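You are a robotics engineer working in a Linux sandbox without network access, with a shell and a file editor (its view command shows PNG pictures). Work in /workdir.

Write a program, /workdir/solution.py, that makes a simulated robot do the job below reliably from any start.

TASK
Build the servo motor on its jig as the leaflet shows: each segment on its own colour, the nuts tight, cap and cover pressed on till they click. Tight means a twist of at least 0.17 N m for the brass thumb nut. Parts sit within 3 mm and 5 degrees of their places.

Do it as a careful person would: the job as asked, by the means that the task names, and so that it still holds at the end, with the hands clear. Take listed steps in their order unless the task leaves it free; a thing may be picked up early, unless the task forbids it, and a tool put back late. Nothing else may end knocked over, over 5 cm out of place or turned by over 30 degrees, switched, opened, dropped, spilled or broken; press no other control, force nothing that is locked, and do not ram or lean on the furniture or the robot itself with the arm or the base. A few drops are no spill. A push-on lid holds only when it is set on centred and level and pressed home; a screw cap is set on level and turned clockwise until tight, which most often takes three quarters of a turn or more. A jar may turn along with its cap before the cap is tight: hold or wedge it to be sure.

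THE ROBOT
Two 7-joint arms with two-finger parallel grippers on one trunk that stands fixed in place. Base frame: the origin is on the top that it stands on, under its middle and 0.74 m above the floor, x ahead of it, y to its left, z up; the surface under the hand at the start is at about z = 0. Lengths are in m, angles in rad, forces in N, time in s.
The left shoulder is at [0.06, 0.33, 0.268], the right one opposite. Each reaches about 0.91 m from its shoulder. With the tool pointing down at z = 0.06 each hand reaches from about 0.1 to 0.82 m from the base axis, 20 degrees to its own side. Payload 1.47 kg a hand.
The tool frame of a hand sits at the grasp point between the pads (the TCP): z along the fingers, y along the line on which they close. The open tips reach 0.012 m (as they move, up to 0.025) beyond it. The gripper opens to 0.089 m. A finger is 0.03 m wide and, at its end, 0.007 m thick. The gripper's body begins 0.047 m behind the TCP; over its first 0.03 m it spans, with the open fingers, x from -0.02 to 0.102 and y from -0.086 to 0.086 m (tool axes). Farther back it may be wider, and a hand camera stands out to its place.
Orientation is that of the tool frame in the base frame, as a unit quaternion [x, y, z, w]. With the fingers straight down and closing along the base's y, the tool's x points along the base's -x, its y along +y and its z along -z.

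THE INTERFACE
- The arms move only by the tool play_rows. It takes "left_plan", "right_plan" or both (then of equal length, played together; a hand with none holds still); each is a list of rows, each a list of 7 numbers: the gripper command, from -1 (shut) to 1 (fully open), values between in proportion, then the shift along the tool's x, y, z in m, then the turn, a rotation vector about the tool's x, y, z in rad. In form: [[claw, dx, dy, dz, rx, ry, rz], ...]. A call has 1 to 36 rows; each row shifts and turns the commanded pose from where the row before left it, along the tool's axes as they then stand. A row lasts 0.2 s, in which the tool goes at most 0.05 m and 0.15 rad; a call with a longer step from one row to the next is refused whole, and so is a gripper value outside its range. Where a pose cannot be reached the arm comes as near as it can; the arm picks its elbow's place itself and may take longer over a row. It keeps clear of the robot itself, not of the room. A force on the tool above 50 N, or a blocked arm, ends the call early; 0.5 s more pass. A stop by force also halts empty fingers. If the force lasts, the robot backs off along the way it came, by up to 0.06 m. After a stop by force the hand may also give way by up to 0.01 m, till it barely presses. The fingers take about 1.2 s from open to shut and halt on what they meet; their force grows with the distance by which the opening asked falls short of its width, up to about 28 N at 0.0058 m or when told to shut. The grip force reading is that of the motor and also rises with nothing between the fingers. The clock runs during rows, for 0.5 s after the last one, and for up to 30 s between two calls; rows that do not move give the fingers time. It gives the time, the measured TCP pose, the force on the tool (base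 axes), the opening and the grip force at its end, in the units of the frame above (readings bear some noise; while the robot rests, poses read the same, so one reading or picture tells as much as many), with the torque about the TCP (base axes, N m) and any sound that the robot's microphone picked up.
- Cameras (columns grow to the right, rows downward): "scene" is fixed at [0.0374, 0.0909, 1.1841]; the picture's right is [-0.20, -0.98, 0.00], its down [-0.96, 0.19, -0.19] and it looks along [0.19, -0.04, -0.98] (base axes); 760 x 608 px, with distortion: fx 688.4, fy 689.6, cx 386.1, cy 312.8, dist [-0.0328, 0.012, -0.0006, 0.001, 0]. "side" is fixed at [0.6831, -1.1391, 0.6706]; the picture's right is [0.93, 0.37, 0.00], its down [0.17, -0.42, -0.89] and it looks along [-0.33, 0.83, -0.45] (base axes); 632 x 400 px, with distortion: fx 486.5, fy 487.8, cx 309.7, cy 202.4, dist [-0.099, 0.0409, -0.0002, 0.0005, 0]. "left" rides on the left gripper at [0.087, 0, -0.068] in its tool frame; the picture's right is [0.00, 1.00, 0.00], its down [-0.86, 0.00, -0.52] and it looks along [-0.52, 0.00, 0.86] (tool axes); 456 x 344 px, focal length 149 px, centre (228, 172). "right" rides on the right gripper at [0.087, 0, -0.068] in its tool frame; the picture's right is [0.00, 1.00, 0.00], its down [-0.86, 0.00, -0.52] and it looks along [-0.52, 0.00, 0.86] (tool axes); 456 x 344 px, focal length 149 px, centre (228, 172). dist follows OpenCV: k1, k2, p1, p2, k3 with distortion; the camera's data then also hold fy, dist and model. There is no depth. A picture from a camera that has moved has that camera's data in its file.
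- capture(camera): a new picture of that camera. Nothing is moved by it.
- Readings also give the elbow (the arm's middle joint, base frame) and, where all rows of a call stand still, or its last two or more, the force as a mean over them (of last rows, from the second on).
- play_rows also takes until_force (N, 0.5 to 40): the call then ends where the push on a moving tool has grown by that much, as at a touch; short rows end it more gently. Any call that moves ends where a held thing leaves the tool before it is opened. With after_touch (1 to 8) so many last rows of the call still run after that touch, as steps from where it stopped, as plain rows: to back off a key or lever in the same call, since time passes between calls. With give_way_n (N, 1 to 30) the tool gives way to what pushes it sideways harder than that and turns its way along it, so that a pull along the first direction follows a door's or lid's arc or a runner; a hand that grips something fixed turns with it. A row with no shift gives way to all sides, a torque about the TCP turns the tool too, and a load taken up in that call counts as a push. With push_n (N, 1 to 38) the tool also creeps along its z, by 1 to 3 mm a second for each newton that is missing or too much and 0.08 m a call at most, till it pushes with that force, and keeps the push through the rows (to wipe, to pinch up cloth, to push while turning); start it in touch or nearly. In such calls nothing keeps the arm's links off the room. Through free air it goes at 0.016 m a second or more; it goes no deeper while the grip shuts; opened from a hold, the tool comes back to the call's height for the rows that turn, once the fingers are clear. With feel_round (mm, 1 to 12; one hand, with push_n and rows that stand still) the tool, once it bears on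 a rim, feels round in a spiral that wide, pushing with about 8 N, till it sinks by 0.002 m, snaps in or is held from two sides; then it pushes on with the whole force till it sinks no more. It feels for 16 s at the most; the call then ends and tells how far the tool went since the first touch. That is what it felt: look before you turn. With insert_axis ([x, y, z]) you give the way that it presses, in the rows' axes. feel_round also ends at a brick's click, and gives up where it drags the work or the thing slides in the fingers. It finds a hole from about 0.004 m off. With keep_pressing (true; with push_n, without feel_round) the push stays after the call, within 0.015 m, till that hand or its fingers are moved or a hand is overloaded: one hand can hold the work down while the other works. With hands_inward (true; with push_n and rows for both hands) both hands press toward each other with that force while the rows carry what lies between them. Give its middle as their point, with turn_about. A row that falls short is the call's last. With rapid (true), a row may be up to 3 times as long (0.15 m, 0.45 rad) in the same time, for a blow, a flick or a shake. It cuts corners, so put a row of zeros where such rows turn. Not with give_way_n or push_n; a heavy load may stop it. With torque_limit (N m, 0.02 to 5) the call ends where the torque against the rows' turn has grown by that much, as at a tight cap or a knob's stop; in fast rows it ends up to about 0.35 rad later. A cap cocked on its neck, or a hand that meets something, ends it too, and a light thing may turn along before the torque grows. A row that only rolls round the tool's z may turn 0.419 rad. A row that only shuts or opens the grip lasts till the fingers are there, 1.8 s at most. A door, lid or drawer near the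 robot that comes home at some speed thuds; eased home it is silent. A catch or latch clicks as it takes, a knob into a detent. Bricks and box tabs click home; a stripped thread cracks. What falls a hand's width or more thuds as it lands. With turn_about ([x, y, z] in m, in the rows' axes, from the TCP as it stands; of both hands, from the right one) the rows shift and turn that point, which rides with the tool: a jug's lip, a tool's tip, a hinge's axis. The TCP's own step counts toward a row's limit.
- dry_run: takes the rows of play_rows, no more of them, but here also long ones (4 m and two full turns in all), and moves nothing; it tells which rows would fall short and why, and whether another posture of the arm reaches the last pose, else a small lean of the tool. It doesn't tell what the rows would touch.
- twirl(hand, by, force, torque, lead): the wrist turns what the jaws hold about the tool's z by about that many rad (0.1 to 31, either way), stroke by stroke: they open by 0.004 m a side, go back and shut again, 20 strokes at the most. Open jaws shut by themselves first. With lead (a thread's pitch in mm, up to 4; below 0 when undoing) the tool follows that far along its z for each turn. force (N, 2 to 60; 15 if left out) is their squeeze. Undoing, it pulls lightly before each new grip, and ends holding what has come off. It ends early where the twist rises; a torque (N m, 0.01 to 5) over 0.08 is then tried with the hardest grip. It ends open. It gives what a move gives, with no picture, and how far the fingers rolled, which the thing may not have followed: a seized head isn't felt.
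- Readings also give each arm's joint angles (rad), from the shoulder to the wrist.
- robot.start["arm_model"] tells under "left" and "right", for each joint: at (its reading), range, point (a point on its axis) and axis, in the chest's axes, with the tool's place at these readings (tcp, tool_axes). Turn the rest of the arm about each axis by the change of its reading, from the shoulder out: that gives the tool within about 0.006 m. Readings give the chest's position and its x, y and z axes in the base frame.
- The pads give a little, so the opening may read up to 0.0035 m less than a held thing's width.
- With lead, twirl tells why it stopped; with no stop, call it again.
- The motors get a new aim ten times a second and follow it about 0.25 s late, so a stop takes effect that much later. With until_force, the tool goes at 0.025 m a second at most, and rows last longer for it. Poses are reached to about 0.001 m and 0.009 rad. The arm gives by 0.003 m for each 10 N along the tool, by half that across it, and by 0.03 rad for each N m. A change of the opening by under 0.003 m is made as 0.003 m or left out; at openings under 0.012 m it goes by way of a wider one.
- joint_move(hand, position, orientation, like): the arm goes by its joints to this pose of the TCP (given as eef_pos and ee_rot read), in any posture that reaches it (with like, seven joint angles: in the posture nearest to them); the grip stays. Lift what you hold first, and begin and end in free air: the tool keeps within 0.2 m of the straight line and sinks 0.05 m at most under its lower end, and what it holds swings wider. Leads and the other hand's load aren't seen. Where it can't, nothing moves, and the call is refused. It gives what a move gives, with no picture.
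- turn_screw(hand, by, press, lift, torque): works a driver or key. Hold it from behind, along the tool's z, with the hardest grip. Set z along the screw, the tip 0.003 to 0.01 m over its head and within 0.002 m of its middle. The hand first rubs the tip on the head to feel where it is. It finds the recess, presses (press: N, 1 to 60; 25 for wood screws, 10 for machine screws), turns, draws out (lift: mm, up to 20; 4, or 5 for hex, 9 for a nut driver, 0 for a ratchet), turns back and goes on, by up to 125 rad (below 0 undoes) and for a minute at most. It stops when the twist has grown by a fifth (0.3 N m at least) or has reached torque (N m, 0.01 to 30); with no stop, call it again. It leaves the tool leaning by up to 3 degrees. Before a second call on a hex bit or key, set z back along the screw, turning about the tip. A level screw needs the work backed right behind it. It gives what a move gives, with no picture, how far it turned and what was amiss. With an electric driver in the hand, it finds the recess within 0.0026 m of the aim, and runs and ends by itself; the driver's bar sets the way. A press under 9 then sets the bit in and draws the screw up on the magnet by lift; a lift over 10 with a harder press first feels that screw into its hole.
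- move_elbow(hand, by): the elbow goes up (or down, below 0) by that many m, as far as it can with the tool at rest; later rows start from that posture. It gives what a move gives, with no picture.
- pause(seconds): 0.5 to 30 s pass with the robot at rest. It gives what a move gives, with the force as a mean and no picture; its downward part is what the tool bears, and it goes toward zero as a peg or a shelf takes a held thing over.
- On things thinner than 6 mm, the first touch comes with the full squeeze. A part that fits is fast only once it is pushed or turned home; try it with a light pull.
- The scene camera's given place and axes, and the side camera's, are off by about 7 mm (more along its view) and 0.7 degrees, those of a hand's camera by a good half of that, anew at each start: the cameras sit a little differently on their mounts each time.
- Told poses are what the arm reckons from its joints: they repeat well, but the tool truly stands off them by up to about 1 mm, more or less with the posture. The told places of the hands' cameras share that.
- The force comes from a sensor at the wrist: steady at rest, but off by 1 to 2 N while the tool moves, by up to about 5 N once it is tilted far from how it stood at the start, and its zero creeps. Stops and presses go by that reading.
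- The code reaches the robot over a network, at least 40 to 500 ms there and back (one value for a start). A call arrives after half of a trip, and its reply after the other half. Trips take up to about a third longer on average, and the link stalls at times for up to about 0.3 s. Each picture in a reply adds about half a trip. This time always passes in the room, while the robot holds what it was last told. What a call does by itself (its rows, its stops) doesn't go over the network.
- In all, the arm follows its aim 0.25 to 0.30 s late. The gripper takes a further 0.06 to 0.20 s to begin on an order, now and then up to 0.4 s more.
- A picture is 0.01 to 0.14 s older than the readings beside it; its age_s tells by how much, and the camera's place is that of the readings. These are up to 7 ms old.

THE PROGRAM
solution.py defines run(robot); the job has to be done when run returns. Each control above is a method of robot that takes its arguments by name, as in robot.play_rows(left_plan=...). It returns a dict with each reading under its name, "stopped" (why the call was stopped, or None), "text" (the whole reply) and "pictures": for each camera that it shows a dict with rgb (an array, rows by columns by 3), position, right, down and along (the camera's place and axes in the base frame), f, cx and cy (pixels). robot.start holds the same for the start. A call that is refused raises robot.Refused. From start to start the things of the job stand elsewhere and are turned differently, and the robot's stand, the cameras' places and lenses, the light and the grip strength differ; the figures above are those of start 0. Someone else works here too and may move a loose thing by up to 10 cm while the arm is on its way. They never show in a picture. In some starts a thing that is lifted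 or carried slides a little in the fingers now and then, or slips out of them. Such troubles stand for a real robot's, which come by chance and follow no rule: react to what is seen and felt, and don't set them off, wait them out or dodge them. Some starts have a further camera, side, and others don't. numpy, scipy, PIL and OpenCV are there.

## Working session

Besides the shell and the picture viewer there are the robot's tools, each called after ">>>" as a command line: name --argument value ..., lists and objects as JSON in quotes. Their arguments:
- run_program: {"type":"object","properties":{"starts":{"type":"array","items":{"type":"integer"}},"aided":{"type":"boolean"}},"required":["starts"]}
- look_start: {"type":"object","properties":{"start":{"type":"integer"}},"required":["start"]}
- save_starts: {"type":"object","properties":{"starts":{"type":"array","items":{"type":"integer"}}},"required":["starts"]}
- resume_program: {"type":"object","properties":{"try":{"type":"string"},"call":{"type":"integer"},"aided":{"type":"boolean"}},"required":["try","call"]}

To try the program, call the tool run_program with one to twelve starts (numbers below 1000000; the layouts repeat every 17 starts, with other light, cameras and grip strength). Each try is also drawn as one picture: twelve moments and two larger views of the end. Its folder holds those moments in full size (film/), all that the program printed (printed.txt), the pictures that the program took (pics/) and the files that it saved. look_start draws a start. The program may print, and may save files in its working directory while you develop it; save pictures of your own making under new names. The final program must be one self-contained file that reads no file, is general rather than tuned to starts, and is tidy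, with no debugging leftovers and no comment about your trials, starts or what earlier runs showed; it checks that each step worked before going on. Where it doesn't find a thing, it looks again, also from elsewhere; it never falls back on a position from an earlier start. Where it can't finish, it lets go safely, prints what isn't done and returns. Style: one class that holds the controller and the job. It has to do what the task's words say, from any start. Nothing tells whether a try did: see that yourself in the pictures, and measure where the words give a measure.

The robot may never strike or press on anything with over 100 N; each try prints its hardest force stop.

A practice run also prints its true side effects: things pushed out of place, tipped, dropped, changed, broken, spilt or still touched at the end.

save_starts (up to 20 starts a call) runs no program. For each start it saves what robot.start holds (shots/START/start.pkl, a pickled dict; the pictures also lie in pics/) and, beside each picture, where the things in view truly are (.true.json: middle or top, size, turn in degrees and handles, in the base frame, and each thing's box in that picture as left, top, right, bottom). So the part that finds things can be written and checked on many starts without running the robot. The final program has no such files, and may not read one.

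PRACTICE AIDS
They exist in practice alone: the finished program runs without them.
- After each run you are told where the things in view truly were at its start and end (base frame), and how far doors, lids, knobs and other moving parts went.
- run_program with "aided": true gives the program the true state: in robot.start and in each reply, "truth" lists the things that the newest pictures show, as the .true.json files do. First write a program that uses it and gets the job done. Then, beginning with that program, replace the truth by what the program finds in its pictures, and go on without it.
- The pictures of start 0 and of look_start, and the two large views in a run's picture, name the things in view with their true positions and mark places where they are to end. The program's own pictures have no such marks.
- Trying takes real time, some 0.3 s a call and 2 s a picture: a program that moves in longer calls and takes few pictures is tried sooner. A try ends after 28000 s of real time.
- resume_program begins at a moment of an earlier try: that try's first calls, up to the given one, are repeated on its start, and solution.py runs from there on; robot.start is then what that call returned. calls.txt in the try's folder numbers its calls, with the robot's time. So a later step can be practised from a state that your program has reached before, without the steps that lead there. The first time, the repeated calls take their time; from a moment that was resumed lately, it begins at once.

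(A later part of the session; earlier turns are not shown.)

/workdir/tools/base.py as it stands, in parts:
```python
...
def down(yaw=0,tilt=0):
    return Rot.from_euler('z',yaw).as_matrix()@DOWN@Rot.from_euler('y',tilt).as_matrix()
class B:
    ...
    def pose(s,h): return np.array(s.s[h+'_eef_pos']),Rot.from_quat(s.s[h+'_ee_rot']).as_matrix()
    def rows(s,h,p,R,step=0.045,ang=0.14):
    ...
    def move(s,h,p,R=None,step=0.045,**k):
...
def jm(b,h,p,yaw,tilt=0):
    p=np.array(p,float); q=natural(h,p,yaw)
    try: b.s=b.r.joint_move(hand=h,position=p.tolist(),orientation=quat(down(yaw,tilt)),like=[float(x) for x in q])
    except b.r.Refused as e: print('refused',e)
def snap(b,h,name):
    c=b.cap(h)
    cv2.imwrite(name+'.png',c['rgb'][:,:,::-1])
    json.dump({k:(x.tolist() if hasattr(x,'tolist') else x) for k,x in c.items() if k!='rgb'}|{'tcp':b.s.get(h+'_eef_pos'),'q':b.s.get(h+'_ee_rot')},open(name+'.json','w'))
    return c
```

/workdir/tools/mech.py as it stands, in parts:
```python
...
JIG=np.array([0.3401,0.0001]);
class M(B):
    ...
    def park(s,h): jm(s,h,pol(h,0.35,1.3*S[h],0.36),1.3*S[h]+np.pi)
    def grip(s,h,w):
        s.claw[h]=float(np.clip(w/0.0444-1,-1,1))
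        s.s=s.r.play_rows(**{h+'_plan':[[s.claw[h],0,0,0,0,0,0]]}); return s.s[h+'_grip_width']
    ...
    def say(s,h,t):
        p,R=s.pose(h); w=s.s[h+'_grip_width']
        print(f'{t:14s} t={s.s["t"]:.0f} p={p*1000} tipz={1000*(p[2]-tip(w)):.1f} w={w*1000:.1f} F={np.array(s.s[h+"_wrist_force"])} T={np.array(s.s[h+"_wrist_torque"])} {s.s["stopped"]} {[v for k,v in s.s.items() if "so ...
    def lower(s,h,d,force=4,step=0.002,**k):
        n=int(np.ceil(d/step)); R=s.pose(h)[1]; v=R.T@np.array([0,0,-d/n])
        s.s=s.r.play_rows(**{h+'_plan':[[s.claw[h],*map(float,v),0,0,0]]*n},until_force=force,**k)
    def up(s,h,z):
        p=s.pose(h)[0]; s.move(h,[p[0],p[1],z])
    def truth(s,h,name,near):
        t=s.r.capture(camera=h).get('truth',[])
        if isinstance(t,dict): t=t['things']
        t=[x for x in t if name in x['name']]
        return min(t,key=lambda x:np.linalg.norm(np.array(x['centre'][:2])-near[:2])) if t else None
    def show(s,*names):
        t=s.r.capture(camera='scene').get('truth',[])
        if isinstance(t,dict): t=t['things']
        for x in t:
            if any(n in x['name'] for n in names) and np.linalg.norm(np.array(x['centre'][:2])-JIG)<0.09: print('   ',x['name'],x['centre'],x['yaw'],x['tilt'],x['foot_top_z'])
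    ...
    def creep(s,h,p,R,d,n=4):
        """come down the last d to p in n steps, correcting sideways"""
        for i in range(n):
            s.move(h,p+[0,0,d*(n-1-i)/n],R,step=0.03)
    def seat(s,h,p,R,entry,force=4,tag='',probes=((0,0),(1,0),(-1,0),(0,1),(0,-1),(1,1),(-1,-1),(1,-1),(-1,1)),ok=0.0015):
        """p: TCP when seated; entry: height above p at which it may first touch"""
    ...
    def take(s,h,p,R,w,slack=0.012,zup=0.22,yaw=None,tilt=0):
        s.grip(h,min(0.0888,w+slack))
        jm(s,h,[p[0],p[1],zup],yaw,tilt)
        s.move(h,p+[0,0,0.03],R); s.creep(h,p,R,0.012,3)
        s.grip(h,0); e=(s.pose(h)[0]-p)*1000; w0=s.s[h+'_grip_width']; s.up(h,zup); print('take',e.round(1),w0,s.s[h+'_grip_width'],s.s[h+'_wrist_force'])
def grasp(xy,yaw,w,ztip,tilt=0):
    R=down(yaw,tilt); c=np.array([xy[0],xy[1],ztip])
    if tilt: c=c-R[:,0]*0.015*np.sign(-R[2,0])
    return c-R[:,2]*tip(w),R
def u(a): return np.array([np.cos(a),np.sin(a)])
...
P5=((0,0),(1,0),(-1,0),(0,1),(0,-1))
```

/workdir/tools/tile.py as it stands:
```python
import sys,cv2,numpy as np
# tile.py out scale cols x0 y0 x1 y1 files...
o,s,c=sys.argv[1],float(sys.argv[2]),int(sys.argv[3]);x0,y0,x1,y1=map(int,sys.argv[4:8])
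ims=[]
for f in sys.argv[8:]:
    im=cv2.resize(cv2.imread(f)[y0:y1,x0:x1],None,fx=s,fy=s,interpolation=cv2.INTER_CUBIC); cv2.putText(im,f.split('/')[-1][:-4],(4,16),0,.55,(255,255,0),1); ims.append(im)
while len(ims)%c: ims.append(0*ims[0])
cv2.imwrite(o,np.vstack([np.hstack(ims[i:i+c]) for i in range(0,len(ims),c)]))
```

>>> resume_program --try "014_start0" --call 201 --aided true

```text
start 0: the program ran to its end; ended at 323 s after 47 calls; force stops 0; side effects: sm rotor is still touched; picture: runs/015_start0/film.png
truly, at the start (base frame, m): motor bearing middle [0.169, 0.106, 0.005], turned 122.0 degrees; motor bearing middle [0.465, 0.078, 0.005], turned -80.0 degrees; yellow stator segment middle [0.329, 0.353, 0.026], turned 98.0 degrees; green stator segment middle [0.44, -0.007, 0.026], turned -22.0 degrees; red stator segment middle [0.354, 0.257, 0.026], turned 170.0 degrees; yellow stator segment middle [0.247, 0.526, 0.026], turned -173.0 degrees; green stator segment middle [0.209, 0.354, 0.026], turned 116.0 degrees; red stator segment middle [0.291, 0.172, 0.026], turned -33.0 degrees; orange bus ring middle [0.452, 0.333, 0.005], turned 64.0 degrees; blue stator housing middle [0.151, -0.071, 0.034], turned -170.0 degrees; servo rotor middle [0.079, -0.17, 0.07], turned -94.0 degrees; front shield middle [0.426, -0.364, 0.014], turned 91.0 degrees; brown lip seal middle [0.292, -0.245, 0.005], turned -33.0 degrees; black shaft spacer middle [0.548, -0.343, 0.005], turned 97.0 degrees; toothed pulley middle [0.143, -0.433, 0.011], turned 170.0 degrees; brass thumb nut middle [0.248, -0.102, 0.007], turned -54.0 degrees
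truly, at the end (base frame, m): motor bearing middle [0.169, 0.106, 0.005], turned 122.0 degrees; motor bearing middle [0.34, 0.0, 0.033], turned -9.0 degrees; yellow stator segment middle [0.341, 0.04, 0.054], turned 90.0 degrees; green stator segment middle [0.313, 0.016, 0.054], turned 152.0 degrees; red stator segment middle [0.367, 0.016, 0.054], turned 30.0 degrees; yellow stator segment middle [0.341, -0.041, 0.054], turned -90.0 degrees; green stator segment middle [0.367, -0.016, 0.054], turned -29.0 degrees; red stator segment middle [0.313, -0.016, 0.054], turned -153.0 degrees; orange bus ring middle [0.433, 0.163, 0.005], turned -111.0 degrees; blue stator housing middle [0.151, -0.071, 0.034], turned -170.0 degrees; servo rotor middle [0.34, 0.0, 0.099], turned 3.0 degrees; front shield middle [0.426, -0.364, 0.014], turned 91.0 degrees; brown lip seal middle [0.292, -0.245, 0.005], turned -33.0 degrees; black shaft spacer middle [0.548, -0.343, 0.005], turned 97.0 degrees; toothed pulley middle [0.143, -0.433, 0.011], turned 170.0 degrees; brass thumb nut middle [0.248, -0.102, 0.007], turned -54.0 degrees
take [0.  0.  0.4] 0.08 0.08 [-0.1, 0.9, -0.4]
ring probe (0, 0) start [-0.3 -0.6] end [ 0.1 -0.3 -2.4] F=[0.3, 0.6, -0.5] w=0.0 free
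    motor bearing [0.34, 0.0, 0.033] -10.0 0 [0.028, 0.038]
take [-0.2 -0.1  0.2] 0.012 0.012 [0.2, 0.5, -4.1]
down           t=315 p=[340.3  -0.1 179. ] tipz=154.1 w=12.0 F=[-0.2  0.3 -3.8] T=[-0.05 -0.04  0.  ] None []
down           t=318 p=[340.2  -0.1 162. ] tipz=137.1 w=12.0 F=[ 0.4  0.2 -3.8] T=[-0.05  0.05  0.  ] None []
down           t=320 p=[340.1   0.1 145.1] tipz=120.2 w=12.0 F=[ 0.2  0.6 -4. ] T=[-0.09  0.02  0.  ] None []
down           t=323 p=[340.3  -0.3 131.7] tipz=106.8 w=12.0 F=[ 0.4  0.4 -2.4] T=[-0.08  0.06  0.  ] stopped in row 9 (right hand): the force on the tool changed by as much as was asked; the commanded pose now lies on the row's line, as far along as the tool got []
    motor bearing [0.34, 0.0, 0.033] -9.0 0 [0.028, 0.038]
    yellow stator segment [0.341, 0.04, 0.054] 90.0 24 [0.026, 0.081]
    green stator segment [0.313, 0.016, 0.054] 152.0 0 [0.028, 0.079]
    red stator segment [0.367, 0.016, 0.054] 30.0 0 [0.028, 0.079]
    yellow stator segment [0.341, -0.041, 0.054] -90.0 24 [0.026, 0.081]
    green stator segment [0.367, -0.016, 0.054] -29.0 0 [0.028, 0.079]
    red stator segment [0.313, -0.016, 0.054] -153.0 0 [0.028, 0.079]
    servo rotor [0.34, 0.0, 0.099] 3.0 0 [0.029, 0.168]
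```

```bash
cd /workdir && cat >> tools/mech.py <<'E'
def held(b,h):
    if b.s[h+'_grip_width']<0.002 or (b.s['stopped'] and 'left the' in b.s['stopped']): print('LOST',b.s['stopped'],b.s[h+'_eef_pos'],b.s[h+'_grip_width'],b.s['t']); raise SystemExit
E
cat > solution.py <<'E'
import sys
sys.path.insert(0,'/workdir/tools')
from mech import *
def run(robot):
    b=M(robot); h='left'
    jm(b,h,[0.452,0.333,0.2],0)
    t=b.truth(h,'ring',np.array([0.452,0.333]))
    b.take(h,*grasp(t['centre'],0,0.080,0.002),0.08,yaw=0,zup=0.16); snap(b,h,'r1')
    for k in range(1,7):
        b.move(h,np.array([0.452,0.333,0.16])+(np.array([*JIG,0.16])-[0.452,0.333,0.16])*k/6,step=0.02); held(b,h); b.say(h,'way'); t=b.truth(h,'ring',JIG); print(t['centre'],t['tilt'])
    b.seat(h,*grasp(JIG,0,0.08,0.081),0.003,tag='ring',probes=P5); held(b,h)
    b.grip(h,0.0888); b.up(h,0.15); snap(b,h,'r3'); b.up(h,0.25)
    b.show('ring')
    b.park('left'); h='right'
    jm(b,h,[0.15,-0.15,0.28],-2)
    t=b.truth(h,'rotor',np.array([0.079,-0.17]))
    b.take(h,*grasp(t['centre'],-1.7,0.012,0.078),0.012,yaw=-1.7,zup=0.25)
    b.move(h,[0.2,-0.15,0.25]);
    jm(b,h,[*JIG,0.25],0); held(b,h)
    p,R=grasp(JIG,0,0.012,0.078+0.028)
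    b.move(h,p+[0,0,0.075],R); b.creep(h,p+[0,0,0.065],R,0.006); snap(b,h,'o2')
    for i in range(4):
        b.lower(h,0.017,step=0.002,force=7); b.say(h,'down'); 
        if b.s['stopped']: break
    snap(b,h,'o3')
    b.grip(h,0.03); b.up(h,0.26); snap(b,h,'o4')
    b.show('rotor','bus ring')
E
```

```text
(no output)
```

>>> resume_program --try "014_start0" --call 201 --aided true

```text
start 0: the program crashed; ended at 316 s after 61 calls; force stops 0; side effects: none; picture: runs/016_start0/film.png
truly, at the start (base frame, m): motor bearing middle [0.169, 0.106, 0.005], turned 122.0 degrees; motor bearing middle [0.465, 0.078, 0.005], turned -80.0 degrees; yellow stator segment middle [0.329, 0.353, 0.026], turned 98.0 degrees; green stator segment middle [0.44, -0.007, 0.026], turned -22.0 degrees; red stator segment middle [0.354, 0.257, 0.026], turned 170.0 degrees; yellow stator segment middle [0.247, 0.526, 0.026], turned -173.0 degrees; green stator segment middle [0.209, 0.354, 0.026], turned 116.0 degrees; red stator segment middle [0.291, 0.172, 0.026], turned -33.0 degrees; orange bus ring middle [0.452, 0.333, 0.005], turned 64.0 degrees; blue stator housing middle [0.151, -0.071, 0.034], turned -170.0 degrees; servo rotor middle [0.079, -0.17, 0.07], turned -94.0 degrees; front shield middle [0.426, -0.364, 0.014], turned 91.0 degrees; brown lip seal middle [0.292, -0.245, 0.005], turned -33.0 degrees; black shaft spacer middle [0.548, -0.343, 0.005], turned 97.0 degrees; toothed pulley middle [0.143, -0.433, 0.011], turned 170.0 degrees; brass thumb nut middle [0.248, -0.102, 0.007], turned -54.0 degrees
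truly, at the end (base frame, m): 
=[-0.08  0.03  0.02] None []
[0.34, 0.0, 0.033] 0
short left [0.3401 0.0001 0.1074] [0.0183 0.0564 0.0525]
short left [0.3401 0.0001 0.1044] [0.0183 0.0564 0.0555]
short left [0.3401 0.0001 0.1034] [0.0183 0.0564 0.0565]
short left [0.3401 0.0001 0.1024] [0.0183 0.0564 0.0575]
short left [0.3401 0.0001 0.1014] [0.0183 0.0564 0.0585]
ring probe (0, 0) start [18.3 56.4] end [18.5 56.2 55.4] F=[0.0, 0.7, -0.6] w=0.08 free
short left [0.3409 0.0001 0.1074] [0.0174 0.0552 0.0443]
short left [0.3409 0.0001 0.1044] [0.0175 0.0553 0.0474]
short left [0.3409 0.0001 0.1034] [0.0175 0.0553 0.0484]
short left [0.3409 0.0001 0.1024] [0.0175 0.0553 0.0494]
short left [0.3409 0.0001 0.1014] [0.0175 0.0553 0.0504]
ring probe (1, 0) start [17.5 55.3] end [17.9 54.9 47.4] F=[0.4, 0.4, -0.3] w=0.08 free
short left [0.3393 0.0001 0.1074] [0.0185 0.054  0.0354]
short left [0.3393 0.0001 0.1044] [0.0185 0.054  0.0385]
short left [0.3393 0.0001 0.1034] [0.0185 0.054  0.0395]
short left [0.3393 0.0001 0.1024] [0.0185 0.054  0.0405]
short left [0.3393 0.0001 0.1014] [0.0185 0.054  0.0415]
ring probe (-1, 0) start [18.5 54. ] end [17.3 53.6 38.3] F=[0.2, 0.4, -0.1] w=0.08 free
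short left [0.3401 0.0009 0.1074] [0.0171 0.052  0.0273]
short left [0.3401 0.0009 0.1044] [0.0171 0.0521 0.0303]
short left [0.3401 0.0009 0.1034] [0.0171 0.0521 0.0313]
short left [0.3401 0.0009 0.1024] [0.0171 0.0521 0.0323]
short left [0.3401 0.0009 0.1014] [0.0171 0.0521 0.0333]
ring probe (0, 1) start [17.1 52.1] end [17.3 53.8 30.1] F=[-0.2, 0.1, -0.6] w=0.08 free
short left [ 0.3401 -0.0007  0.1074] [0.0171 0.0531 0.0189]
short left [ 0.3401 -0.0007  0.1044] [0.0171 0.0531 0.0219]
short left [ 0.3401 -0.0007  0.1034] [0.0171 0.0531 0.0229]
short left [ 0.3401 -0.0007  0.1024] [0.0171 0.0531 0.0239]
short left [ 0.3401 -0.0007  0.1014] [0.0171 0.0531 0.0249]
ring probe (0, -1) start [17.1 53.1] end [16.8 52.  22. ] F=[0.0, 0.9, -0.5] w=0.08 free
short left [0.3569 0.0522 0.15  ] [-0.0002  0.0003 -0.0198]
short left [0.3567 0.0525 0.25  ] [-0.0001  0.0001 -0.12  ]
Traceback (most recent call last):
  File "solution.py", line 17, in run
    b.take(h,*grasp(t['centre'],-1.7,0.012,0.078),0.012,yaw=-1.7,zup=0.25)
                    ~^^^^^^^^^^
TypeError: 'NoneType' object is not subscriptable
```

```bash
cd /workdir && cat > solution.py <<'E'
import sys
sys.path.insert(0,'/workdir/tools')
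from mech import *
def run(robot):
    b=M(robot); h='left'; Y=2*np.pi/3
    jm(b,h,[0.452,0.333,0.2],2.8)
    t=b.truth(h,'bus ring',np.array([0.452,0.333]))
    b.take(h,*grasp(t['centre'],2.8,0.080,0.002),0.08,yaw=2.8,zup=0.16); snap(b,h,'r1')
    b.move(h,[*JIG,0.16],down(Y),step=0.025); held(b,h)
    b.seat(h,*grasp(JIG,Y,0.08,0.081),0.003,tag='ring',probes=P5); held(b,h)
    b.grip(h,0.0888); b.up(h,0.15); snap(b,h,'r3'); b.up(h,0.25)
    b.show('bus ring')
    b.park('left'); h='right'; Y=-Y
    jm(b,h,[0.15,-0.15,0.28],-2)
    t=b.truth(h,'rotor',np.array([0.079,-0.17]))
    b.take(h,*grasp(t['centre'],-1.7,0.012,0.078),0.012,yaw=-1.7,zup=0.25)
    b.move(h,[*JIG,0.25],down(Y),step=0.025); held(b,h)
    p,R=grasp(JIG,Y,0.012,0.078+0.028)
    b.move(h,p+[0,0,0.075],R); b.creep(h,p+[0,0,0.065],R,0.006); snap(b,h,'o2')
    for i in range(4):
        b.lower(h,0.017,step=0.002,force=7); b.say(h,'down'); 
        if b.s['stopped']: break
    snap(b,h,'o3')
    b.grip(h,0.03); b.up(h,0.26); snap(b,h,'o4')
    b.show('rotor','bus ring')
E
```

```text
(no output)
```

>>> resume_program --try "014_start0" --call 201 --aided true

```text
start 0: the program ran to its end; ended at 315 s after 50 calls; force stops 0; side effects: none; picture: runs/017_start0/film.png
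truly, at the start (base frame, m): motor bearing middle [0.169, 0.106, 0.005], turned 122.0 degrees; motor bearing middle [0.465, 0.078, 0.005], turned -80.0 degrees; yellow stator segment middle [0.329, 0.353, 0.026], turned 98.0 degrees; green stator segment middle [0.44, -0.007, 0.026], turned -22.0 degrees; red stator segment middle [0.354, 0.257, 0.026], turned 170.0 degrees; yellow stator segment middle [0.247, 0.526, 0.026], turned -173.0 degrees; green stator segment middle [0.209, 0.354, 0.026], turned 116.0 degrees; red stator segment middle [0.291, 0.172, 0.026], turned -33.0 degrees; orange bus ring middle [0.452, 0.333, 0.005], turned 64.0 degrees; blue stator housing middle [0.151, -0.071, 0.034], turned -170.0 degrees; servo rotor middle [0.079, -0.17, 0.07], turned -94.0 degrees; front shield middle [0.426, -0.364, 0.014], turned 91.0 degrees; brown lip seal middle [0.292, -0.245, 0.005], turned -33.0 degrees; black shaft spacer middle [0.548, -0.343, 0.005], turned 97.0 degrees; toothed pulley middle [0.143, -0.433, 0.011], turned 170.0 degrees; brass thumb nut middle [0.248, -0.102, 0.007], turned -54.0 degrees
truly, at the end (base frame, m): motor bearing middle [0.169, 0.106, 0.005], turned 122.0 degrees; motor bearing middle [0.34, 0.0, 0.033], turned -10.0 degrees; yellow stator segment middle [0.34, 0.032, 0.054], turned 90.0 degrees; green stator segment middle [0.313, 0.016, 0.054], turned 150.0 degrees; red stator segment middle [0.368, 0.017, 0.054], turned 31.0 degrees; yellow stator segment middle [0.341, -0.032, 0.054], turned -90.0 degrees; green stator segment middle [0.368, -0.016, 0.054], turned -30.0 degrees; red stator segment middle [0.313, -0.016, 0.054], turned -150.0 degrees; orange bus ring middle [0.34, 0.0, 0.08], turned 24.0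 degrees; blue stator housing middle [0.151, -0.071, 0.034], turned -170.0 degrees; servo rotor middle [0.339, 0.0, 0.099], turned -117.0 degrees; front shield middle [0.426, -0.364, 0.014], turned 91.0 degrees; brown lip seal middle [0.292, -0.245, 0.005], turned -33.0 degrees; black shaft spacer middle [0.548, -0.343, 0.005], turned 97.0 degrees; toothed pulley middle [0.143, -0.433, 0.011], turned 170.0 degrees; brass thumb nut middle [0.248, -0.102, 0.007], turned -54.0 degrees
take [ 0.2  0.  -0.1] 0.0803 0.0803 [0.1, 1.0, -1.2]
ring probe (0, 0) start [-0.9 -0.7] end [-0.6 -0.3 -2.5] F=[0.6, 0.9, -0.2] w=0.0803 free
    orange bus ring [0.34, 0.0, 0.08] 24.0 0 [0.075, 0.085]
take [ 0.2 -0.1  0.1] 0.012 0.012 [0.3, 0.8, -3.6]
down           t=305 p=[340.7   0.6 178.5] tipz=153.6 w=12.0 F=[ 0.2  0.6 -3.8] T=[-0.1   0.03  0.01] None []
down           t=308 p=[340.7   0.3 161.1] tipz=136.2 w=12.0 F=[ 0.2  0.3 -4.1] T=[-0.05  0.02  0.  ] None []
down           t=310 p=[340.3   0.2 143.9] tipz=119.0 w=12.0 F=[ 0.3  0.7 -3.7] T=[-0.12  0.04  0.  ] None []
down           t=312 p=[340.3   0.  132.2] tipz=107.3 w=12.0 F=[ 0.2 -0.2 -2.4] T=[-0.09  0.    0.  ] stopped in row 9 (right hand): the force on the tool changed by as much as was asked; the commanded pose now lies on the row's line, as far along as the tool got []
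    orange bus ring [0.34, 0.0, 0.08] 24.0 0 [0.075, 0.085]
    servo rotor [0.339, 0.0, 0.099] -117.0 0 [0.029, 0.168]
```

```bash
cd /workdir
tail -2 runs/017_start0/calls.txt; cat > solution.py <<'E'
import sys
sys.path.insert(0,'/workdir/tools')
from mech import *
def run(robot):
    b=M(robot); h='right'
    jm(b,h,[0.18,-0.12,0.26],np.pi)
    t=b.truth(h,'housing',np.array([0.151,-0.071])); print(t)
    a=np.radians(-90); A=np.radians(-60)
    c=np.array(t['centre'][:2])+0.0433*u(a)
    b.take(h,*grasp(c,a-np.pi/2,0.005,0.058),0.005,yaw=a-np.pi/2,zup=0.28); snap(b,h,'h1'); b.say(h,'lifted')
    t=b.truth(h,'housing',np.array([0.151,-0.071])); print(t)
    p,R=grasp(JIG+0.0433*u(A),A-np.pi/2,0.005,0.058+0.028)
    b.move(h,[*p[:2],0.28],R,step=0.025); held(b,h)
    b.move(h,p+[0,0,0.075],R); b.creep(h,p+[0,0,0.065],R,0.006); snap(b,h,'h2'); b.show('housing')
    for i in range(4):
        b.lower(h,0.017,step=0.002,force=5); b.say(h,'down'); 
        if b.s['stopped']: break
    snap(b,h,'h3'); b.show('housing','rotor')
E
```

```text
250 315.3 s capture
251 315.4 s capture
```

>>> resume_program --try "017_start0" --call 250 --aided true

```text
start 0: the program ran to its end; ended at 340 s after 25 calls; force stops 0; side effects: sm housing is still touched; picture: runs/018_start0/film.png
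truly, at the start (base frame, m): motor bearing middle [0.169, 0.106, 0.005], turned 122.0 degrees; motor bearing middle [0.465, 0.078, 0.005], turned -80.0 degrees; yellow stator segment middle [0.329, 0.353, 0.026], turned 98.0 degrees; green stator segment middle [0.44, -0.007, 0.026], turned -22.0 degrees; red stator segment middle [0.354, 0.257, 0.026], turned 170.0 degrees; yellow stator segment middle [0.247, 0.526, 0.026], turned -173.0 degrees; green stator segment middle [0.209, 0.354, 0.026], turned 116.0 degrees; red stator segment middle [0.291, 0.172, 0.026], turned -33.0 degrees; orange bus ring middle [0.452, 0.333, 0.005], turned 64.0 degrees; blue stator housing middle [0.151, -0.071, 0.034], turned -170.0 degrees; servo rotor middle [0.079, -0.17, 0.07], turned -94.0 degrees; front shield middle [0.426, -0.364, 0.014], turned 91.0 degrees; brown lip seal middle [0.292, -0.245, 0.005], turned -33.0 degrees; black shaft spacer middle [0.548, -0.343, 0.005], turned 97.0 degrees; toothed pulley middle [0.143, -0.433, 0.011], turned 170.0 degrees; brass thumb nut middle [0.248, -0.102, 0.007], turned -54.0 degrees
truly, at the end (base frame, m): motor bearing middle [0.169, 0.106, 0.005], turned 122.0 degrees; yellow stator segment middle [0.34, 0.031, 0.054], turned 91.0 degrees; green stator segment middle [0.313, 0.016, 0.054], turned 149.0 degrees; red stator segment middle [0.368, 0.016, 0.054], turned 32.0 degrees; yellow stator segment middle [0.341, -0.032, 0.054], turned -90.0 degrees; green stator segment middle [0.368, -0.016, 0.054], turned -30.0 degrees; red stator segment middle [0.313, -0.016, 0.054], turned -150.0 degrees; orange bus ring middle [0.34, 0.0, 0.08], turned 24.0 degrees; blue stator housing middle [0.341, -0.001, 0.086],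 turned -140.0 degrees; servo rotor middle [0.34, 0.0, 0.099], turned -116.0 degrees; front shield middle [0.426, -0.364, 0.014], turned 91.0 degrees; brown lip seal middle [0.292, -0.245, 0.005], turned -33.0 degrees; black shaft spacer middle [0.548, -0.343, 0.005], turned 97.0 degrees; toothed pulley middle [0.143, -0.433, 0.011], turned 170.0 degrees; brass thumb nut middle [0.248, -0.102, 0.007], turned -54.0 degrees; brass thumb nut middle [0.308, -0.157, 0.007], turned 43.0 degrees
{'name': 'blue stator housing', 'centre': [0.151, -0.071, 0.034], 'size': [0.092, 0.092, 0.068], 'yaw': -170.0, 'tilt': 0, 'foot_top_z': [0.0, 0.068]}
take [-0.3  0.4  0.2] 0.0072 0.0072 [0.0, 0.6, -1.9]
lifted         t=326 p=[ 150.3 -113.6  279.7] tipz=255.0 w=7.2 F=[ 0.   0.6 -1.9] T=[-0.18 -0.01  0.  ] None []
{'name': 'blue stator housing', 'centre': [0.15, -0.072, 0.23], 'size': [0.092, 0.092, 0.068], 'yaw': -170.0, 'tilt': 1, 'foot_top_z': [0.196, 0.265]}
    blue stator housing [0.341, 0.0, 0.126] -140.0 0 [0.092, 0.161]
down           t=336 p=[362.3 -37.9 158.3] tipz=133.6 w=7.2 F=[-0.2  0.2 -1.7] T=[-0.11 -0.08  0.01] None []
down           t=338 p=[362.  -37.8 141.4] tipz=116.7 w=7.2 F=[ 0.1  0.5 -1.7] T=[-0.12  0.    0.01] None []
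down           t=340 p=[362.3 -37.8 135.1] tipz=110.4 w=7.2 F=[-0.1  0.2 -1.7] T=[-0.11 -0.07  0.  ] stopped in row 6 (right hand): the force on the tool changed by as much as was asked; the commanded pose now lies on the row's line, as far along as the tool got []
    blue stator housing [0.341, -0.001, 0.086] -140.0 0 [0.052, 0.12]
    servo rotor [0.34, 0.0, 0.099] -116.0 0 [0.029, 0.168]
```

```bash
cd /workdir && cd runs/018_start0 && tail -1 calls.txt; python ../../tools/tile.py ../../v/a.png 2 3 100 80 356 344 h1.png h2.png h3.png
```

```text
275 340.1 s capture
```

View /workdir/v/a.png

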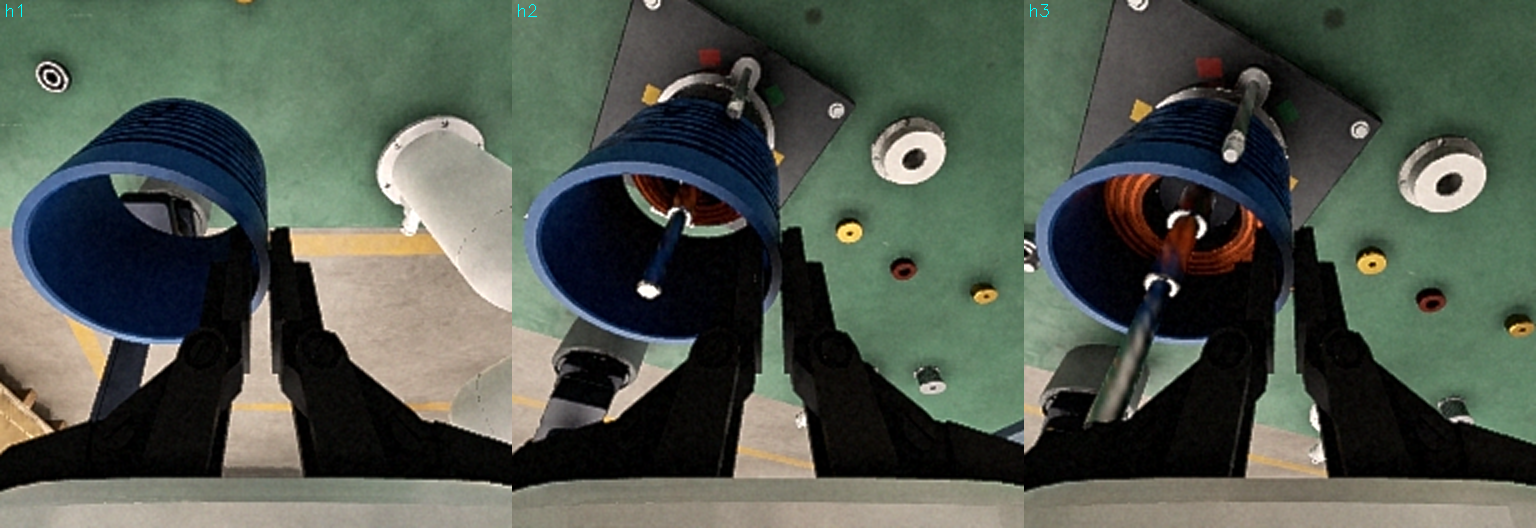

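```bash
cd /workdir && cat > solution.py <<'E'
import sys
sys.path.insert(0,'/workdir/tools')
from mech import *
def run(robot):
    b=M(robot); h='right'
    jm(b,h,[0.18,-0.12,0.26],np.pi)
    t=b.truth(h,'housing',np.array([0.151,-0.071]))
    a=np.radians(-90); A=np.radians(-60); T=0.42
    c=np.array(t['centre'][:2])+0.0426*u(a)+0.006*u(a-np.pi/2)*(-1)
    b.take(h,*grasp(c,a-np.pi/2,0.007,0.0555,T),0.005,yaw=a-np.pi/2,zup=0.28,tilt=T); snap(b,h,'h1'); b.say(h,'lifted')
    t=b.truth(h,'housing',np.array([0.151,-0.071])); print(t)
    p,R=grasp(JIG+0.0426*u(A)-0.006*u(A-np.pi/2),A-np.pi/2,0.007,0.0555+0.028,T)
    b.move(h,[*p[:2],0.28],R,step=0.025); held(b,h)
    b.move(h,p+[0,0,0.075],R); b.creep(h,p+[0,0,0.065],R,0.006); snap(b,h,'h2'); b.show('housing')
    for i in range(4):
        b.lower(h,0.017,step=0.002,force=5); b.say(h,'down'); 
        if b.s['stopped']: break
    snap(b,h,'h3'); b.show('housing','rotor')
    b.grip(h,0.012); b.say(h,'open'); b.up(h,0.13); b.up(h,0.24); snap(b,h,'h4'); b.show('housing','rotor','bus')
E
```

```text
(no output)
```

>>> resume_program --try "017_start0" --call 250 --aided true

```text
start 0: the program ran to its end; ended at 341 s after 28 calls; force stops 0; side effects: sm housing is still touched; picture: runs/019_start0/film.png
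truly, at the start (base frame, m): motor bearing middle [0.169, 0.106, 0.005], turned 122.0 degrees; motor bearing middle [0.465, 0.078, 0.005], turned -80.0 degrees; yellow stator segment middle [0.329, 0.353, 0.026], turned 98.0 degrees; green stator segment middle [0.44, -0.007, 0.026], turned -22.0 degrees; red stator segment middle [0.354, 0.257, 0.026], turned 170.0 degrees; yellow stator segment middle [0.247, 0.526, 0.026], turned -173.0 degrees; green stator segment middle [0.209, 0.354, 0.026], turned 116.0 degrees; red stator segment middle [0.291, 0.172, 0.026], turned -33.0 degrees; orange bus ring middle [0.452, 0.333, 0.005], turned 64.0 degrees; blue stator housing middle [0.151, -0.071, 0.034], turned -170.0 degrees; servo rotor middle [0.079, -0.17, 0.07], turned -94.0 degrees; front shield middle [0.426, -0.364, 0.014], turned 91.0 degrees; brown lip seal middle [0.292, -0.245, 0.005], turned -33.0 degrees; black shaft spacer middle [0.548, -0.343, 0.005], turned 97.0 degrees; toothed pulley middle [0.143, -0.433, 0.011], turned 170.0 degrees; brass thumb nut middle [0.248, -0.102, 0.007], turned -54.0 degrees
truly, at the end (base frame, m): motor bearing middle [0.169, 0.106, 0.005], turned 122.0 degrees; yellow stator segment middle [0.34, 0.032, 0.054], turned 90.0 degrees; green stator segment middle [0.313, 0.016, 0.054], turned 152.0 degrees; red stator segment middle [0.367, 0.017, 0.054], turned 30.0 degrees; yellow stator segment middle [0.34, -0.031, 0.054], turned -91.0 degrees; green stator segment middle [0.368, -0.015, 0.054], turned -30.0 degrees; red stator segment middle [0.313, -0.016, 0.054], turned -150.0 degrees; orange bus ring middle [0.34, 0.001, 0.08], turned 28.0 degrees; blue stator housing middle [0.363, 0.008, 0.186],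 turned -158.0 degrees; servo rotor middle [0.34, 0.0, 0.099], turned -114.0 degrees; front shield middle [0.426, -0.364, 0.014], turned 91.0 degrees; brown lip seal middle [0.292, -0.245, 0.005], turned -33.0 degrees; black shaft spacer middle [0.548, -0.343, 0.005], turned 97.0 degrees; toothed pulley middle [0.143, -0.433, 0.011], turned 170.0 degrees; brass thumb nut middle [0.248, -0.102, 0.007], turned -54.0 degrees; brass thumb nut middle [0.308, -0.157, 0.007], turned 43.0 degrees
short right [ 0.1606 -0.1136  0.0842] [-0.0008  0.0025  0.002 ]
short right [ 0.1597 -0.1108  0.28  ] [ 0.001  -0.0009 -0.0032]
take [-0.9  2.8  3.1] 0.0056 0.0056 [0.1, 0.0, -1.7]
lifted         t=326 p=[ 160.7 -111.7  276.8] tipz=252.1 w=5.6 F=[ 0.1  0.  -1.7] T=[-0.11  0.03  0.02] None []
{'name': 'blue stator housing', 'centre': [0.162, -0.069, 0.223], 'size': [0.092, 0.092, 0.068], 'yaw': 174.0, 'tilt': 2, 'foot_top_z': [0.187, 0.259]}
short right [ 0.3697 -0.032   0.1817] [0.0007 0.0007 0.0026]
short right [ 0.3697 -0.032   0.1802] [ 0.0019 -0.0003  0.0021]
short right [ 0.3697 -0.032   0.1787] [ 0.0021 -0.0002  0.0029]
short right [ 0.3697 -0.032   0.1772] [ 0.0019 -0.0005  0.0032]
    blue stator housing [0.355, 0.008, 0.123] -160.0 6 [0.084, 0.163]
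down           t=335 p=[374.3 -32.5 177.6] tipz=153.0 w=5.2 F=[ 2.6 -0.7 -0.5] T=[-0.05 -0.09 -0.08] stopped in row 5 (right hand): the force on the tool changed by as much as was asked; the commanded pose now lies on the row's line, as far along as the tool got []
    blue stator housing [0.356, 0.007, 0.121] -159.0 3 [0.084, 0.158]
    servo rotor [0.34, 0.0, 0.099] -116.0 0 [0.029, 0.168]
open           t=337 p=[373.5 -32.3 177.4] tipz=152.5 w=12.0 F=[0.9 0.8 1. ] T=[-0.03  0.01  0.02] None []
short right [ 0.3735 -0.0323  0.13  ] [0.0049 0.0012 0.009 ]
short right [ 0.3784 -0.0311  0.24  ] [-0.0052  0.0007 -0.0099]
    orange bus ring [0.34, 0.001, 0.08] 28.0 0 [0.075, 0.085]
    blue stator housing [0.363, 0.008, 0.186] -158.0 14 [0.138, 0.234]
    servo rotor [0.34, 0.0, 0.099] -114.0 0 [0.029, 0.168]
```

```bash
cd /workdir && cd runs/019_start0 && tail -1 calls.txt; python ../../tools/tile.py ../../v/a.png 1.5 4 100 80 356 344 h1.png h2.png h3.png h4.png
```

```text
278 340.7 s capture
```

View /workdir/v/a.png

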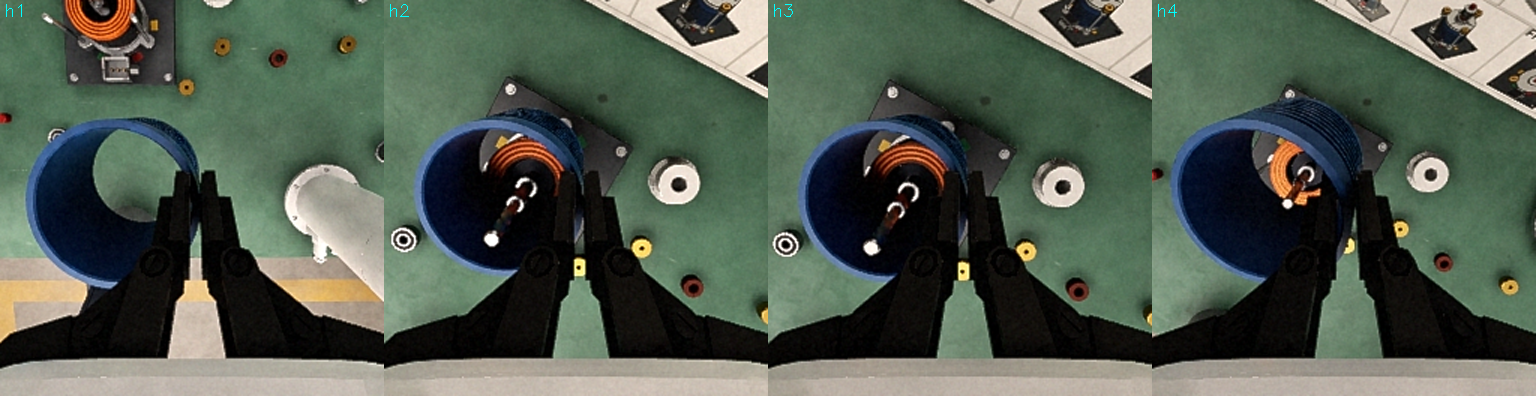

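```bash
cd /workdir && cat > solution.py <<'E'
import sys
sys.path.insert(0,'/workdir/tools')
from mech import *
def run(robot):
    b=M(robot); h='right'; b.claw[h]=-1
    b.s=robot.pause(seconds=0.5)
    b.up(h,b.pose(h)[0][2]+0.004); b.grip(h,0.012); b.say(h,'open'); print(b.s['text'][-200:]); b.up(h,0.26); b.show('housing','rotor')
    jm(b,h,[0.28,0.0,0.2],0.0); snap(b,h,'h4')
    b.park(h); h='left'; Y=2*np.pi/3
    jm(b,h,[0.2,0.12,0.24],Y)
    t=b.truth(h,'bearing',np.array([0.169,0.106])); print(t['centre'])
    b.take(h,*grasp(t['centre'],Y,0.032,0.002),0.032,yaw=Y,zup=0.21)
    b.move(h,[*JIG,0.21],down(Y),step=0.025); held(b,h)
    p,R=grasp(JIG,Y,0.032,0.170)
    b.creep(h,p+[0,0,0.003],R,0.006); snap(b,h,'b1')
    for i in range(5):
        b.lower(h,0.02,step=0.002,force=5); b.say(h,'down'); 
        if b.s['stopped']: break
    snap(b,h,'b2'); b.show('bearing')
    b.grip(h,0.038); b.up(h,0.24); b.show('bearing');snap(b,h,'b3'); b.park(h)
E
```

```text
(no output)
```

>>> resume_program --try "018_start0" --call 273 --aided true

```text
start 0: the program ran to its end; ended at 388 s after 35 calls; force stops 0; side effects: none; picture: runs/020_start0/film.png
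truly, at the start (base frame, m): motor bearing middle [0.169, 0.106, 0.005], turned 122.0 degrees; motor bearing middle [0.465, 0.078, 0.005], turned -80.0 degrees; yellow stator segment middle [0.329, 0.353, 0.026], turned 98.0 degrees; green stator segment middle [0.44, -0.007, 0.026], turned -22.0 degrees; red stator segment middle [0.354, 0.257, 0.026], turned 170.0 degrees; yellow stator segment middle [0.247, 0.526, 0.026], turned -173.0 degrees; green stator segment middle [0.209, 0.354, 0.026], turned 116.0 degrees; red stator segment middle [0.291, 0.172, 0.026], turned -33.0 degrees; orange bus ring middle [0.452, 0.333, 0.005], turned 64.0 degrees; blue stator housing middle [0.151, -0.071, 0.034], turned -170.0 degrees; servo rotor middle [0.079, -0.17, 0.07], turned -94.0 degrees; front shield middle [0.426, -0.364, 0.014], turned 91.0 degrees; brown lip seal middle [0.292, -0.245, 0.005], turned -33.0 degrees; black shaft spacer middle [0.548, -0.343, 0.005], turned 97.0 degrees; toothed pulley middle [0.143, -0.433, 0.011], turned 170.0 degrees; brass thumb nut middle [0.248, -0.102, 0.007], turned -54.0 degrees
truly, at the end (base frame, m): motor bearing middle [0.34, 0.0, 0.097], turned 122.0 degrees; red stator segment middle [0.367, 0.016, 0.054], turned 31.0 degrees; yellow stator segment middle [0.339, -0.031, 0.054], turned -88.0 degrees; green stator segment middle [0.368, -0.016, 0.054], turned -30.0 degrees; red stator segment middle [0.313, -0.016, 0.054], turned -151.0 degrees; orange bus ring middle [0.34, 0.0, 0.08], turned 25.0 degrees; blue stator housing middle [0.34, 0.0, 0.062], turned -140.0 degrees; servo rotor middle [0.34, 0.0, 0.099], turned -116.0 degrees; front shield middle [0.426, -0.364, 0.014], turned 91.0 degrees; brown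 lip seal middle [0.292, -0.245, 0.005], turned -33.0 degrees; black shaft spacer middle [0.548, -0.343, 0.005], turned 97.0 degrees; toothed pulley middle [0.143, -0.433, 0.011], turned 170.0 degrees; brass thumb nut middle [0.248, -0.102, 0.007], turned -54.0 degrees; brass thumb nut middle [0.308, -0.157, 0.007], turned 43.0 degrees; brass thumb nut middle [0.311, -0.348, 0.007], turned -165.0 degrees; red shaft cap middle [0.201, 0.193, 0.007], turned -97.0 degrees
open           t=343 p=[362.  -37.7 138.9] tipz=114.0 w=11.6 F=[ 0.3  0.1 -0.2] T=[-0.02  0.03  0.01] None []
right_elbow: [0.0921, -0.3039, 0.563]
right joints allow a turn about the tool's z of: [2.793, -3.316]
chest position: [0.0, 0.0, 0.268]
chest axes: [[1.0, 0.0, 0.0], [0.0, 1.0, 0.0], [0.0, 0.0, 1.0]]
    blue stator housing [0.34, 0.0, 0.062] -140.0 0 [0.028, 0.096]
    servo rotor [0.34, 0.0, 0.099] -116.0 0 [0.029, 0.168]
[0.169, 0.106, 0.005]
short left [0.169  0.1064 0.21  ] [-0.0011  0.0018 -0.0008]
take [0.  0.4 0.6] 0.032 0.032 [-0.3, 0.8, -0.7]
down           t=373 p=[340.7  -0.  177.6] tipz=153.1 w=32.0 F=[-0.2  0.4 -0.6] T=[-0.07 -0.04  0.01] None []
down           t=376 p=[340.2  -0.  158.2] tipz=133.7 w=32.0 F=[ 0.3  0.4 -0.7] T=[-0.06  0.05  0.01] None []
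down           t=378 p=[339.9   0.1 137.6] tipz=113.1 w=32.0 F=[ 0.1  0.5 -0.3] T=[-0.05  0.05  0.01] None []
down           t=381 p=[340.8  -0.4 121.5] tipz=97.0 w=32.0 F=[-0.2  0.5  0.1] T=[-0.04  0.    0.01] stopped in row 10 (left hand): the force on the tool changed by as much as was asked; the commanded pose now lies on the row's line, as far along as the tool got []
    motor bearing [0.341, 0.0, 0.1] 122.0 0 [0.095, 0.105]
    motor bearing [0.34, 0.0, 0.097] 122.0 0 [0.092, 0.102]
```

```bash
cd /workdir && cd runs/020_start0 && tail -1 calls.txt; python ../../tools/tile.py ../../v/a.png 1.5 4 100 80 356 344 h4.png b?.png
```

```text
308 387.8 s joint_move
```

View /workdir/v/a.png

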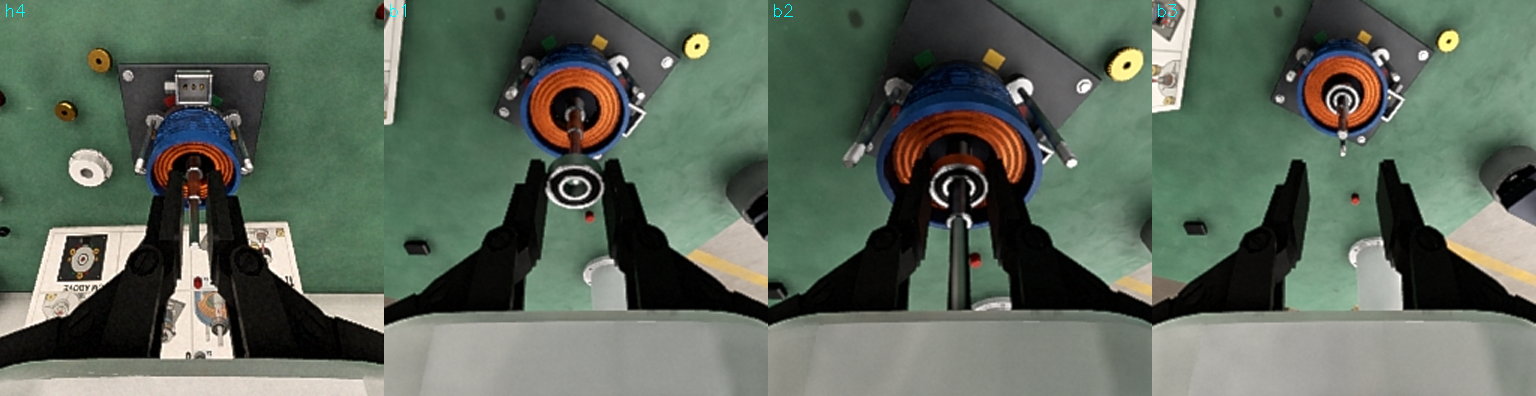

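```bash
cd /workdir
cat > solution.py <<'E'
import sys
sys.path.insert(0,'/workdir/tools')
from mech import *
def run(robot):
    b=M(robot); h='right'; Y=-2*np.pi/3
    jm(b,h,[0.426,-0.364,0.2],np.pi)
    t=b.truth(h,'shield',np.array([0.426,-0.364])); print(t)
    a=np.radians(t['yaw']); c=np.array(t['centre'][:2])-0.0095*u(a); y=a+Y*(-1)
    b.grip(h,0.055); p,R=grasp(c,y+np.pi/2,0.036,0.016); jm(b,h,[*c,0.1],y+np.pi/2); b.move(h,p,R); b.grip(h,0); b.say(h,'centre'); b.grip(h,0.05); b.up(h,0.1)
    b.take(h,*grasp(c,y,0.036,0.016),0.036,yaw=y,zup=0.23); snap(b,h,'f1')
    t=b.truth(h,'shield',np.array([0.426,-0.364])); print(t); b.say(h,'held')
    b.move(h,[*JIG,0.23],down(Y),step=0.025); held(b,h)
    p,R=grasp(JIG,Y,0.036,0.186)
    b.creep(h,p+[0,0,0.003],R,0.006); snap(b,h,'f2')
    for i in range(5):
        b.lower(h,0.02,step=0.002,force=5); b.say(h,'down'); 
        if b.s['stopped']: break
    snap(b,h,'f3'); b.show('shield')
E
```

```text
(no output)
```

>>> resume_program --try "020_start0" --call 308 --aided true

```text
start 0: the program ran to its end; ended at 422 s after 27 calls; force stops 0; side effects: sm shield is still touched; picture: runs/021_start0/film.png
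truly, at the start (base frame, m): motor bearing middle [0.169, 0.106, 0.005], turned 122.0 degrees; motor bearing middle [0.465, 0.078, 0.005], turned -80.0 degrees; yellow stator segment middle [0.329, 0.353, 0.026], turned 98.0 degrees; green stator segment middle [0.44, -0.007, 0.026], turned -22.0 degrees; red stator segment middle [0.354, 0.257, 0.026], turned 170.0 degrees; yellow stator segment middle [0.247, 0.526, 0.026], turned -173.0 degrees; green stator segment middle [0.209, 0.354, 0.026], turned 116.0 degrees; red stator segment middle [0.291, 0.172, 0.026], turned -33.0 degrees; orange bus ring middle [0.452, 0.333, 0.005], turned 64.0 degrees; blue stator housing middle [0.151, -0.071, 0.034], turned -170.0 degrees; servo rotor middle [0.079, -0.17, 0.07], turned -94.0 degrees; front shield middle [0.426, -0.364, 0.014], turned 91.0 degrees; brown lip seal middle [0.292, -0.245, 0.005], turned -33.0 degrees; black shaft spacer middle [0.548, -0.343, 0.005], turned 97.0 degrees; toothed pulley middle [0.143, -0.433, 0.011], turned 170.0 degrees; brass thumb nut middle [0.248, -0.102, 0.007], turned -54.0 degrees
truly, at the end (base frame, m): motor bearing middle [0.34, 0.0, 0.097], turned 121.0 degrees; yellow stator segment middle [0.339, -0.031, 0.054], turned -88.0 degrees; green stator segment middle [0.368, -0.016, 0.054], turned -30.0 degrees; orange bus ring middle [0.34, 0.0, 0.08], turned 25.0 degrees; blue stator housing middle [0.34, 0.0, 0.062], turned -140.0 degrees; servo rotor middle [0.34, 0.0, 0.099], turned -116.0 degrees; front shield middle [0.326, -0.016, 0.171], turned 122.0 degrees; brown lip seal middle [0.292, -0.245, 0.005], turned -33.0 degrees; black shaft spacer middle [0.548, -0.343, 0.005], turned 97.0 degrees; toothed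 pulley middle [0.143, -0.433, 0.011], turned 170.0 degrees; brass thumb nut middle [0.248, -0.102, 0.007], turned -54.0 degrees; brass thumb nut middle [0.308, -0.157, 0.007], turned 43.0 degrees; brass thumb nut middle [0.311, -0.348, 0.007], turned -165.0 degrees; red shaft cap middle [0.201, 0.193, 0.007], turned -97.0 degrees; black terminal cover middle [0.446, 0.432, 0.007], turned 27.0 degrees; motor leaflet middle [0.628, -0.041, 0.133], turned -88.0 degrees
{'name': 'front shield', 'centre': [0.426, -0.364, 0.014], 'size': [0.111, 0.109, 0.027], 'yaw': 91.0, 'tilt': 0, 'foot_top_z': [0.0, 0.027]}
short right [ 0.4262 -0.3735  0.0402] [0.0037 0.0009 0.0059]
centre         t=398 p=[ 429.5 -375.1   51.1] tipz=26.8 w=0.0 F=[-1.4  1.2  3.4] T=[-0.05  0.01  0.  ] stopped in row 1 (right hand): the held thing left the tool; the commanded pose is now the measured one []
take [-0.1  0.1 -0. ] 0.0387 0.0387 [-0.4, 0.3, -1.4]
{'name': 'front shield', 'centre': [0.406, -0.38, 0.204], 'size': [0.111, 0.109, 0.027], 'yaw': 93.0, 'tilt': 0, 'foot_top_z': [0.19, 0.217]}
held           t=412 p=[ 425.9 -373.8  230.5] tipz=206.5 w=38.7 F=[-0.4  0.3 -1.4] T=[-0.04 -0.09  0.  ] None []
down           t=422 p=[340.5   0.2 197.5] tipz=173.5 w=38.7 F=[ 0.3  0.6 -1.8] T=[-0.04  0.02  0.01] stopped in row 10 (right hand): the force on the tool changed by as much as was asked; the commanded pose now lies on the row's line, as far along as the tool got []
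    front shield [0.326, -0.016, 0.171] 122.0 2 [0.154, 0.187]
```

```bash
cd /workdir && cd runs/021_start0 && tail -1 calls.txt; python ../../tools/tile.py ../../v/a.png 2 3 100 80 356 344 f?.png
```

```text
335 422.1 s capture
```

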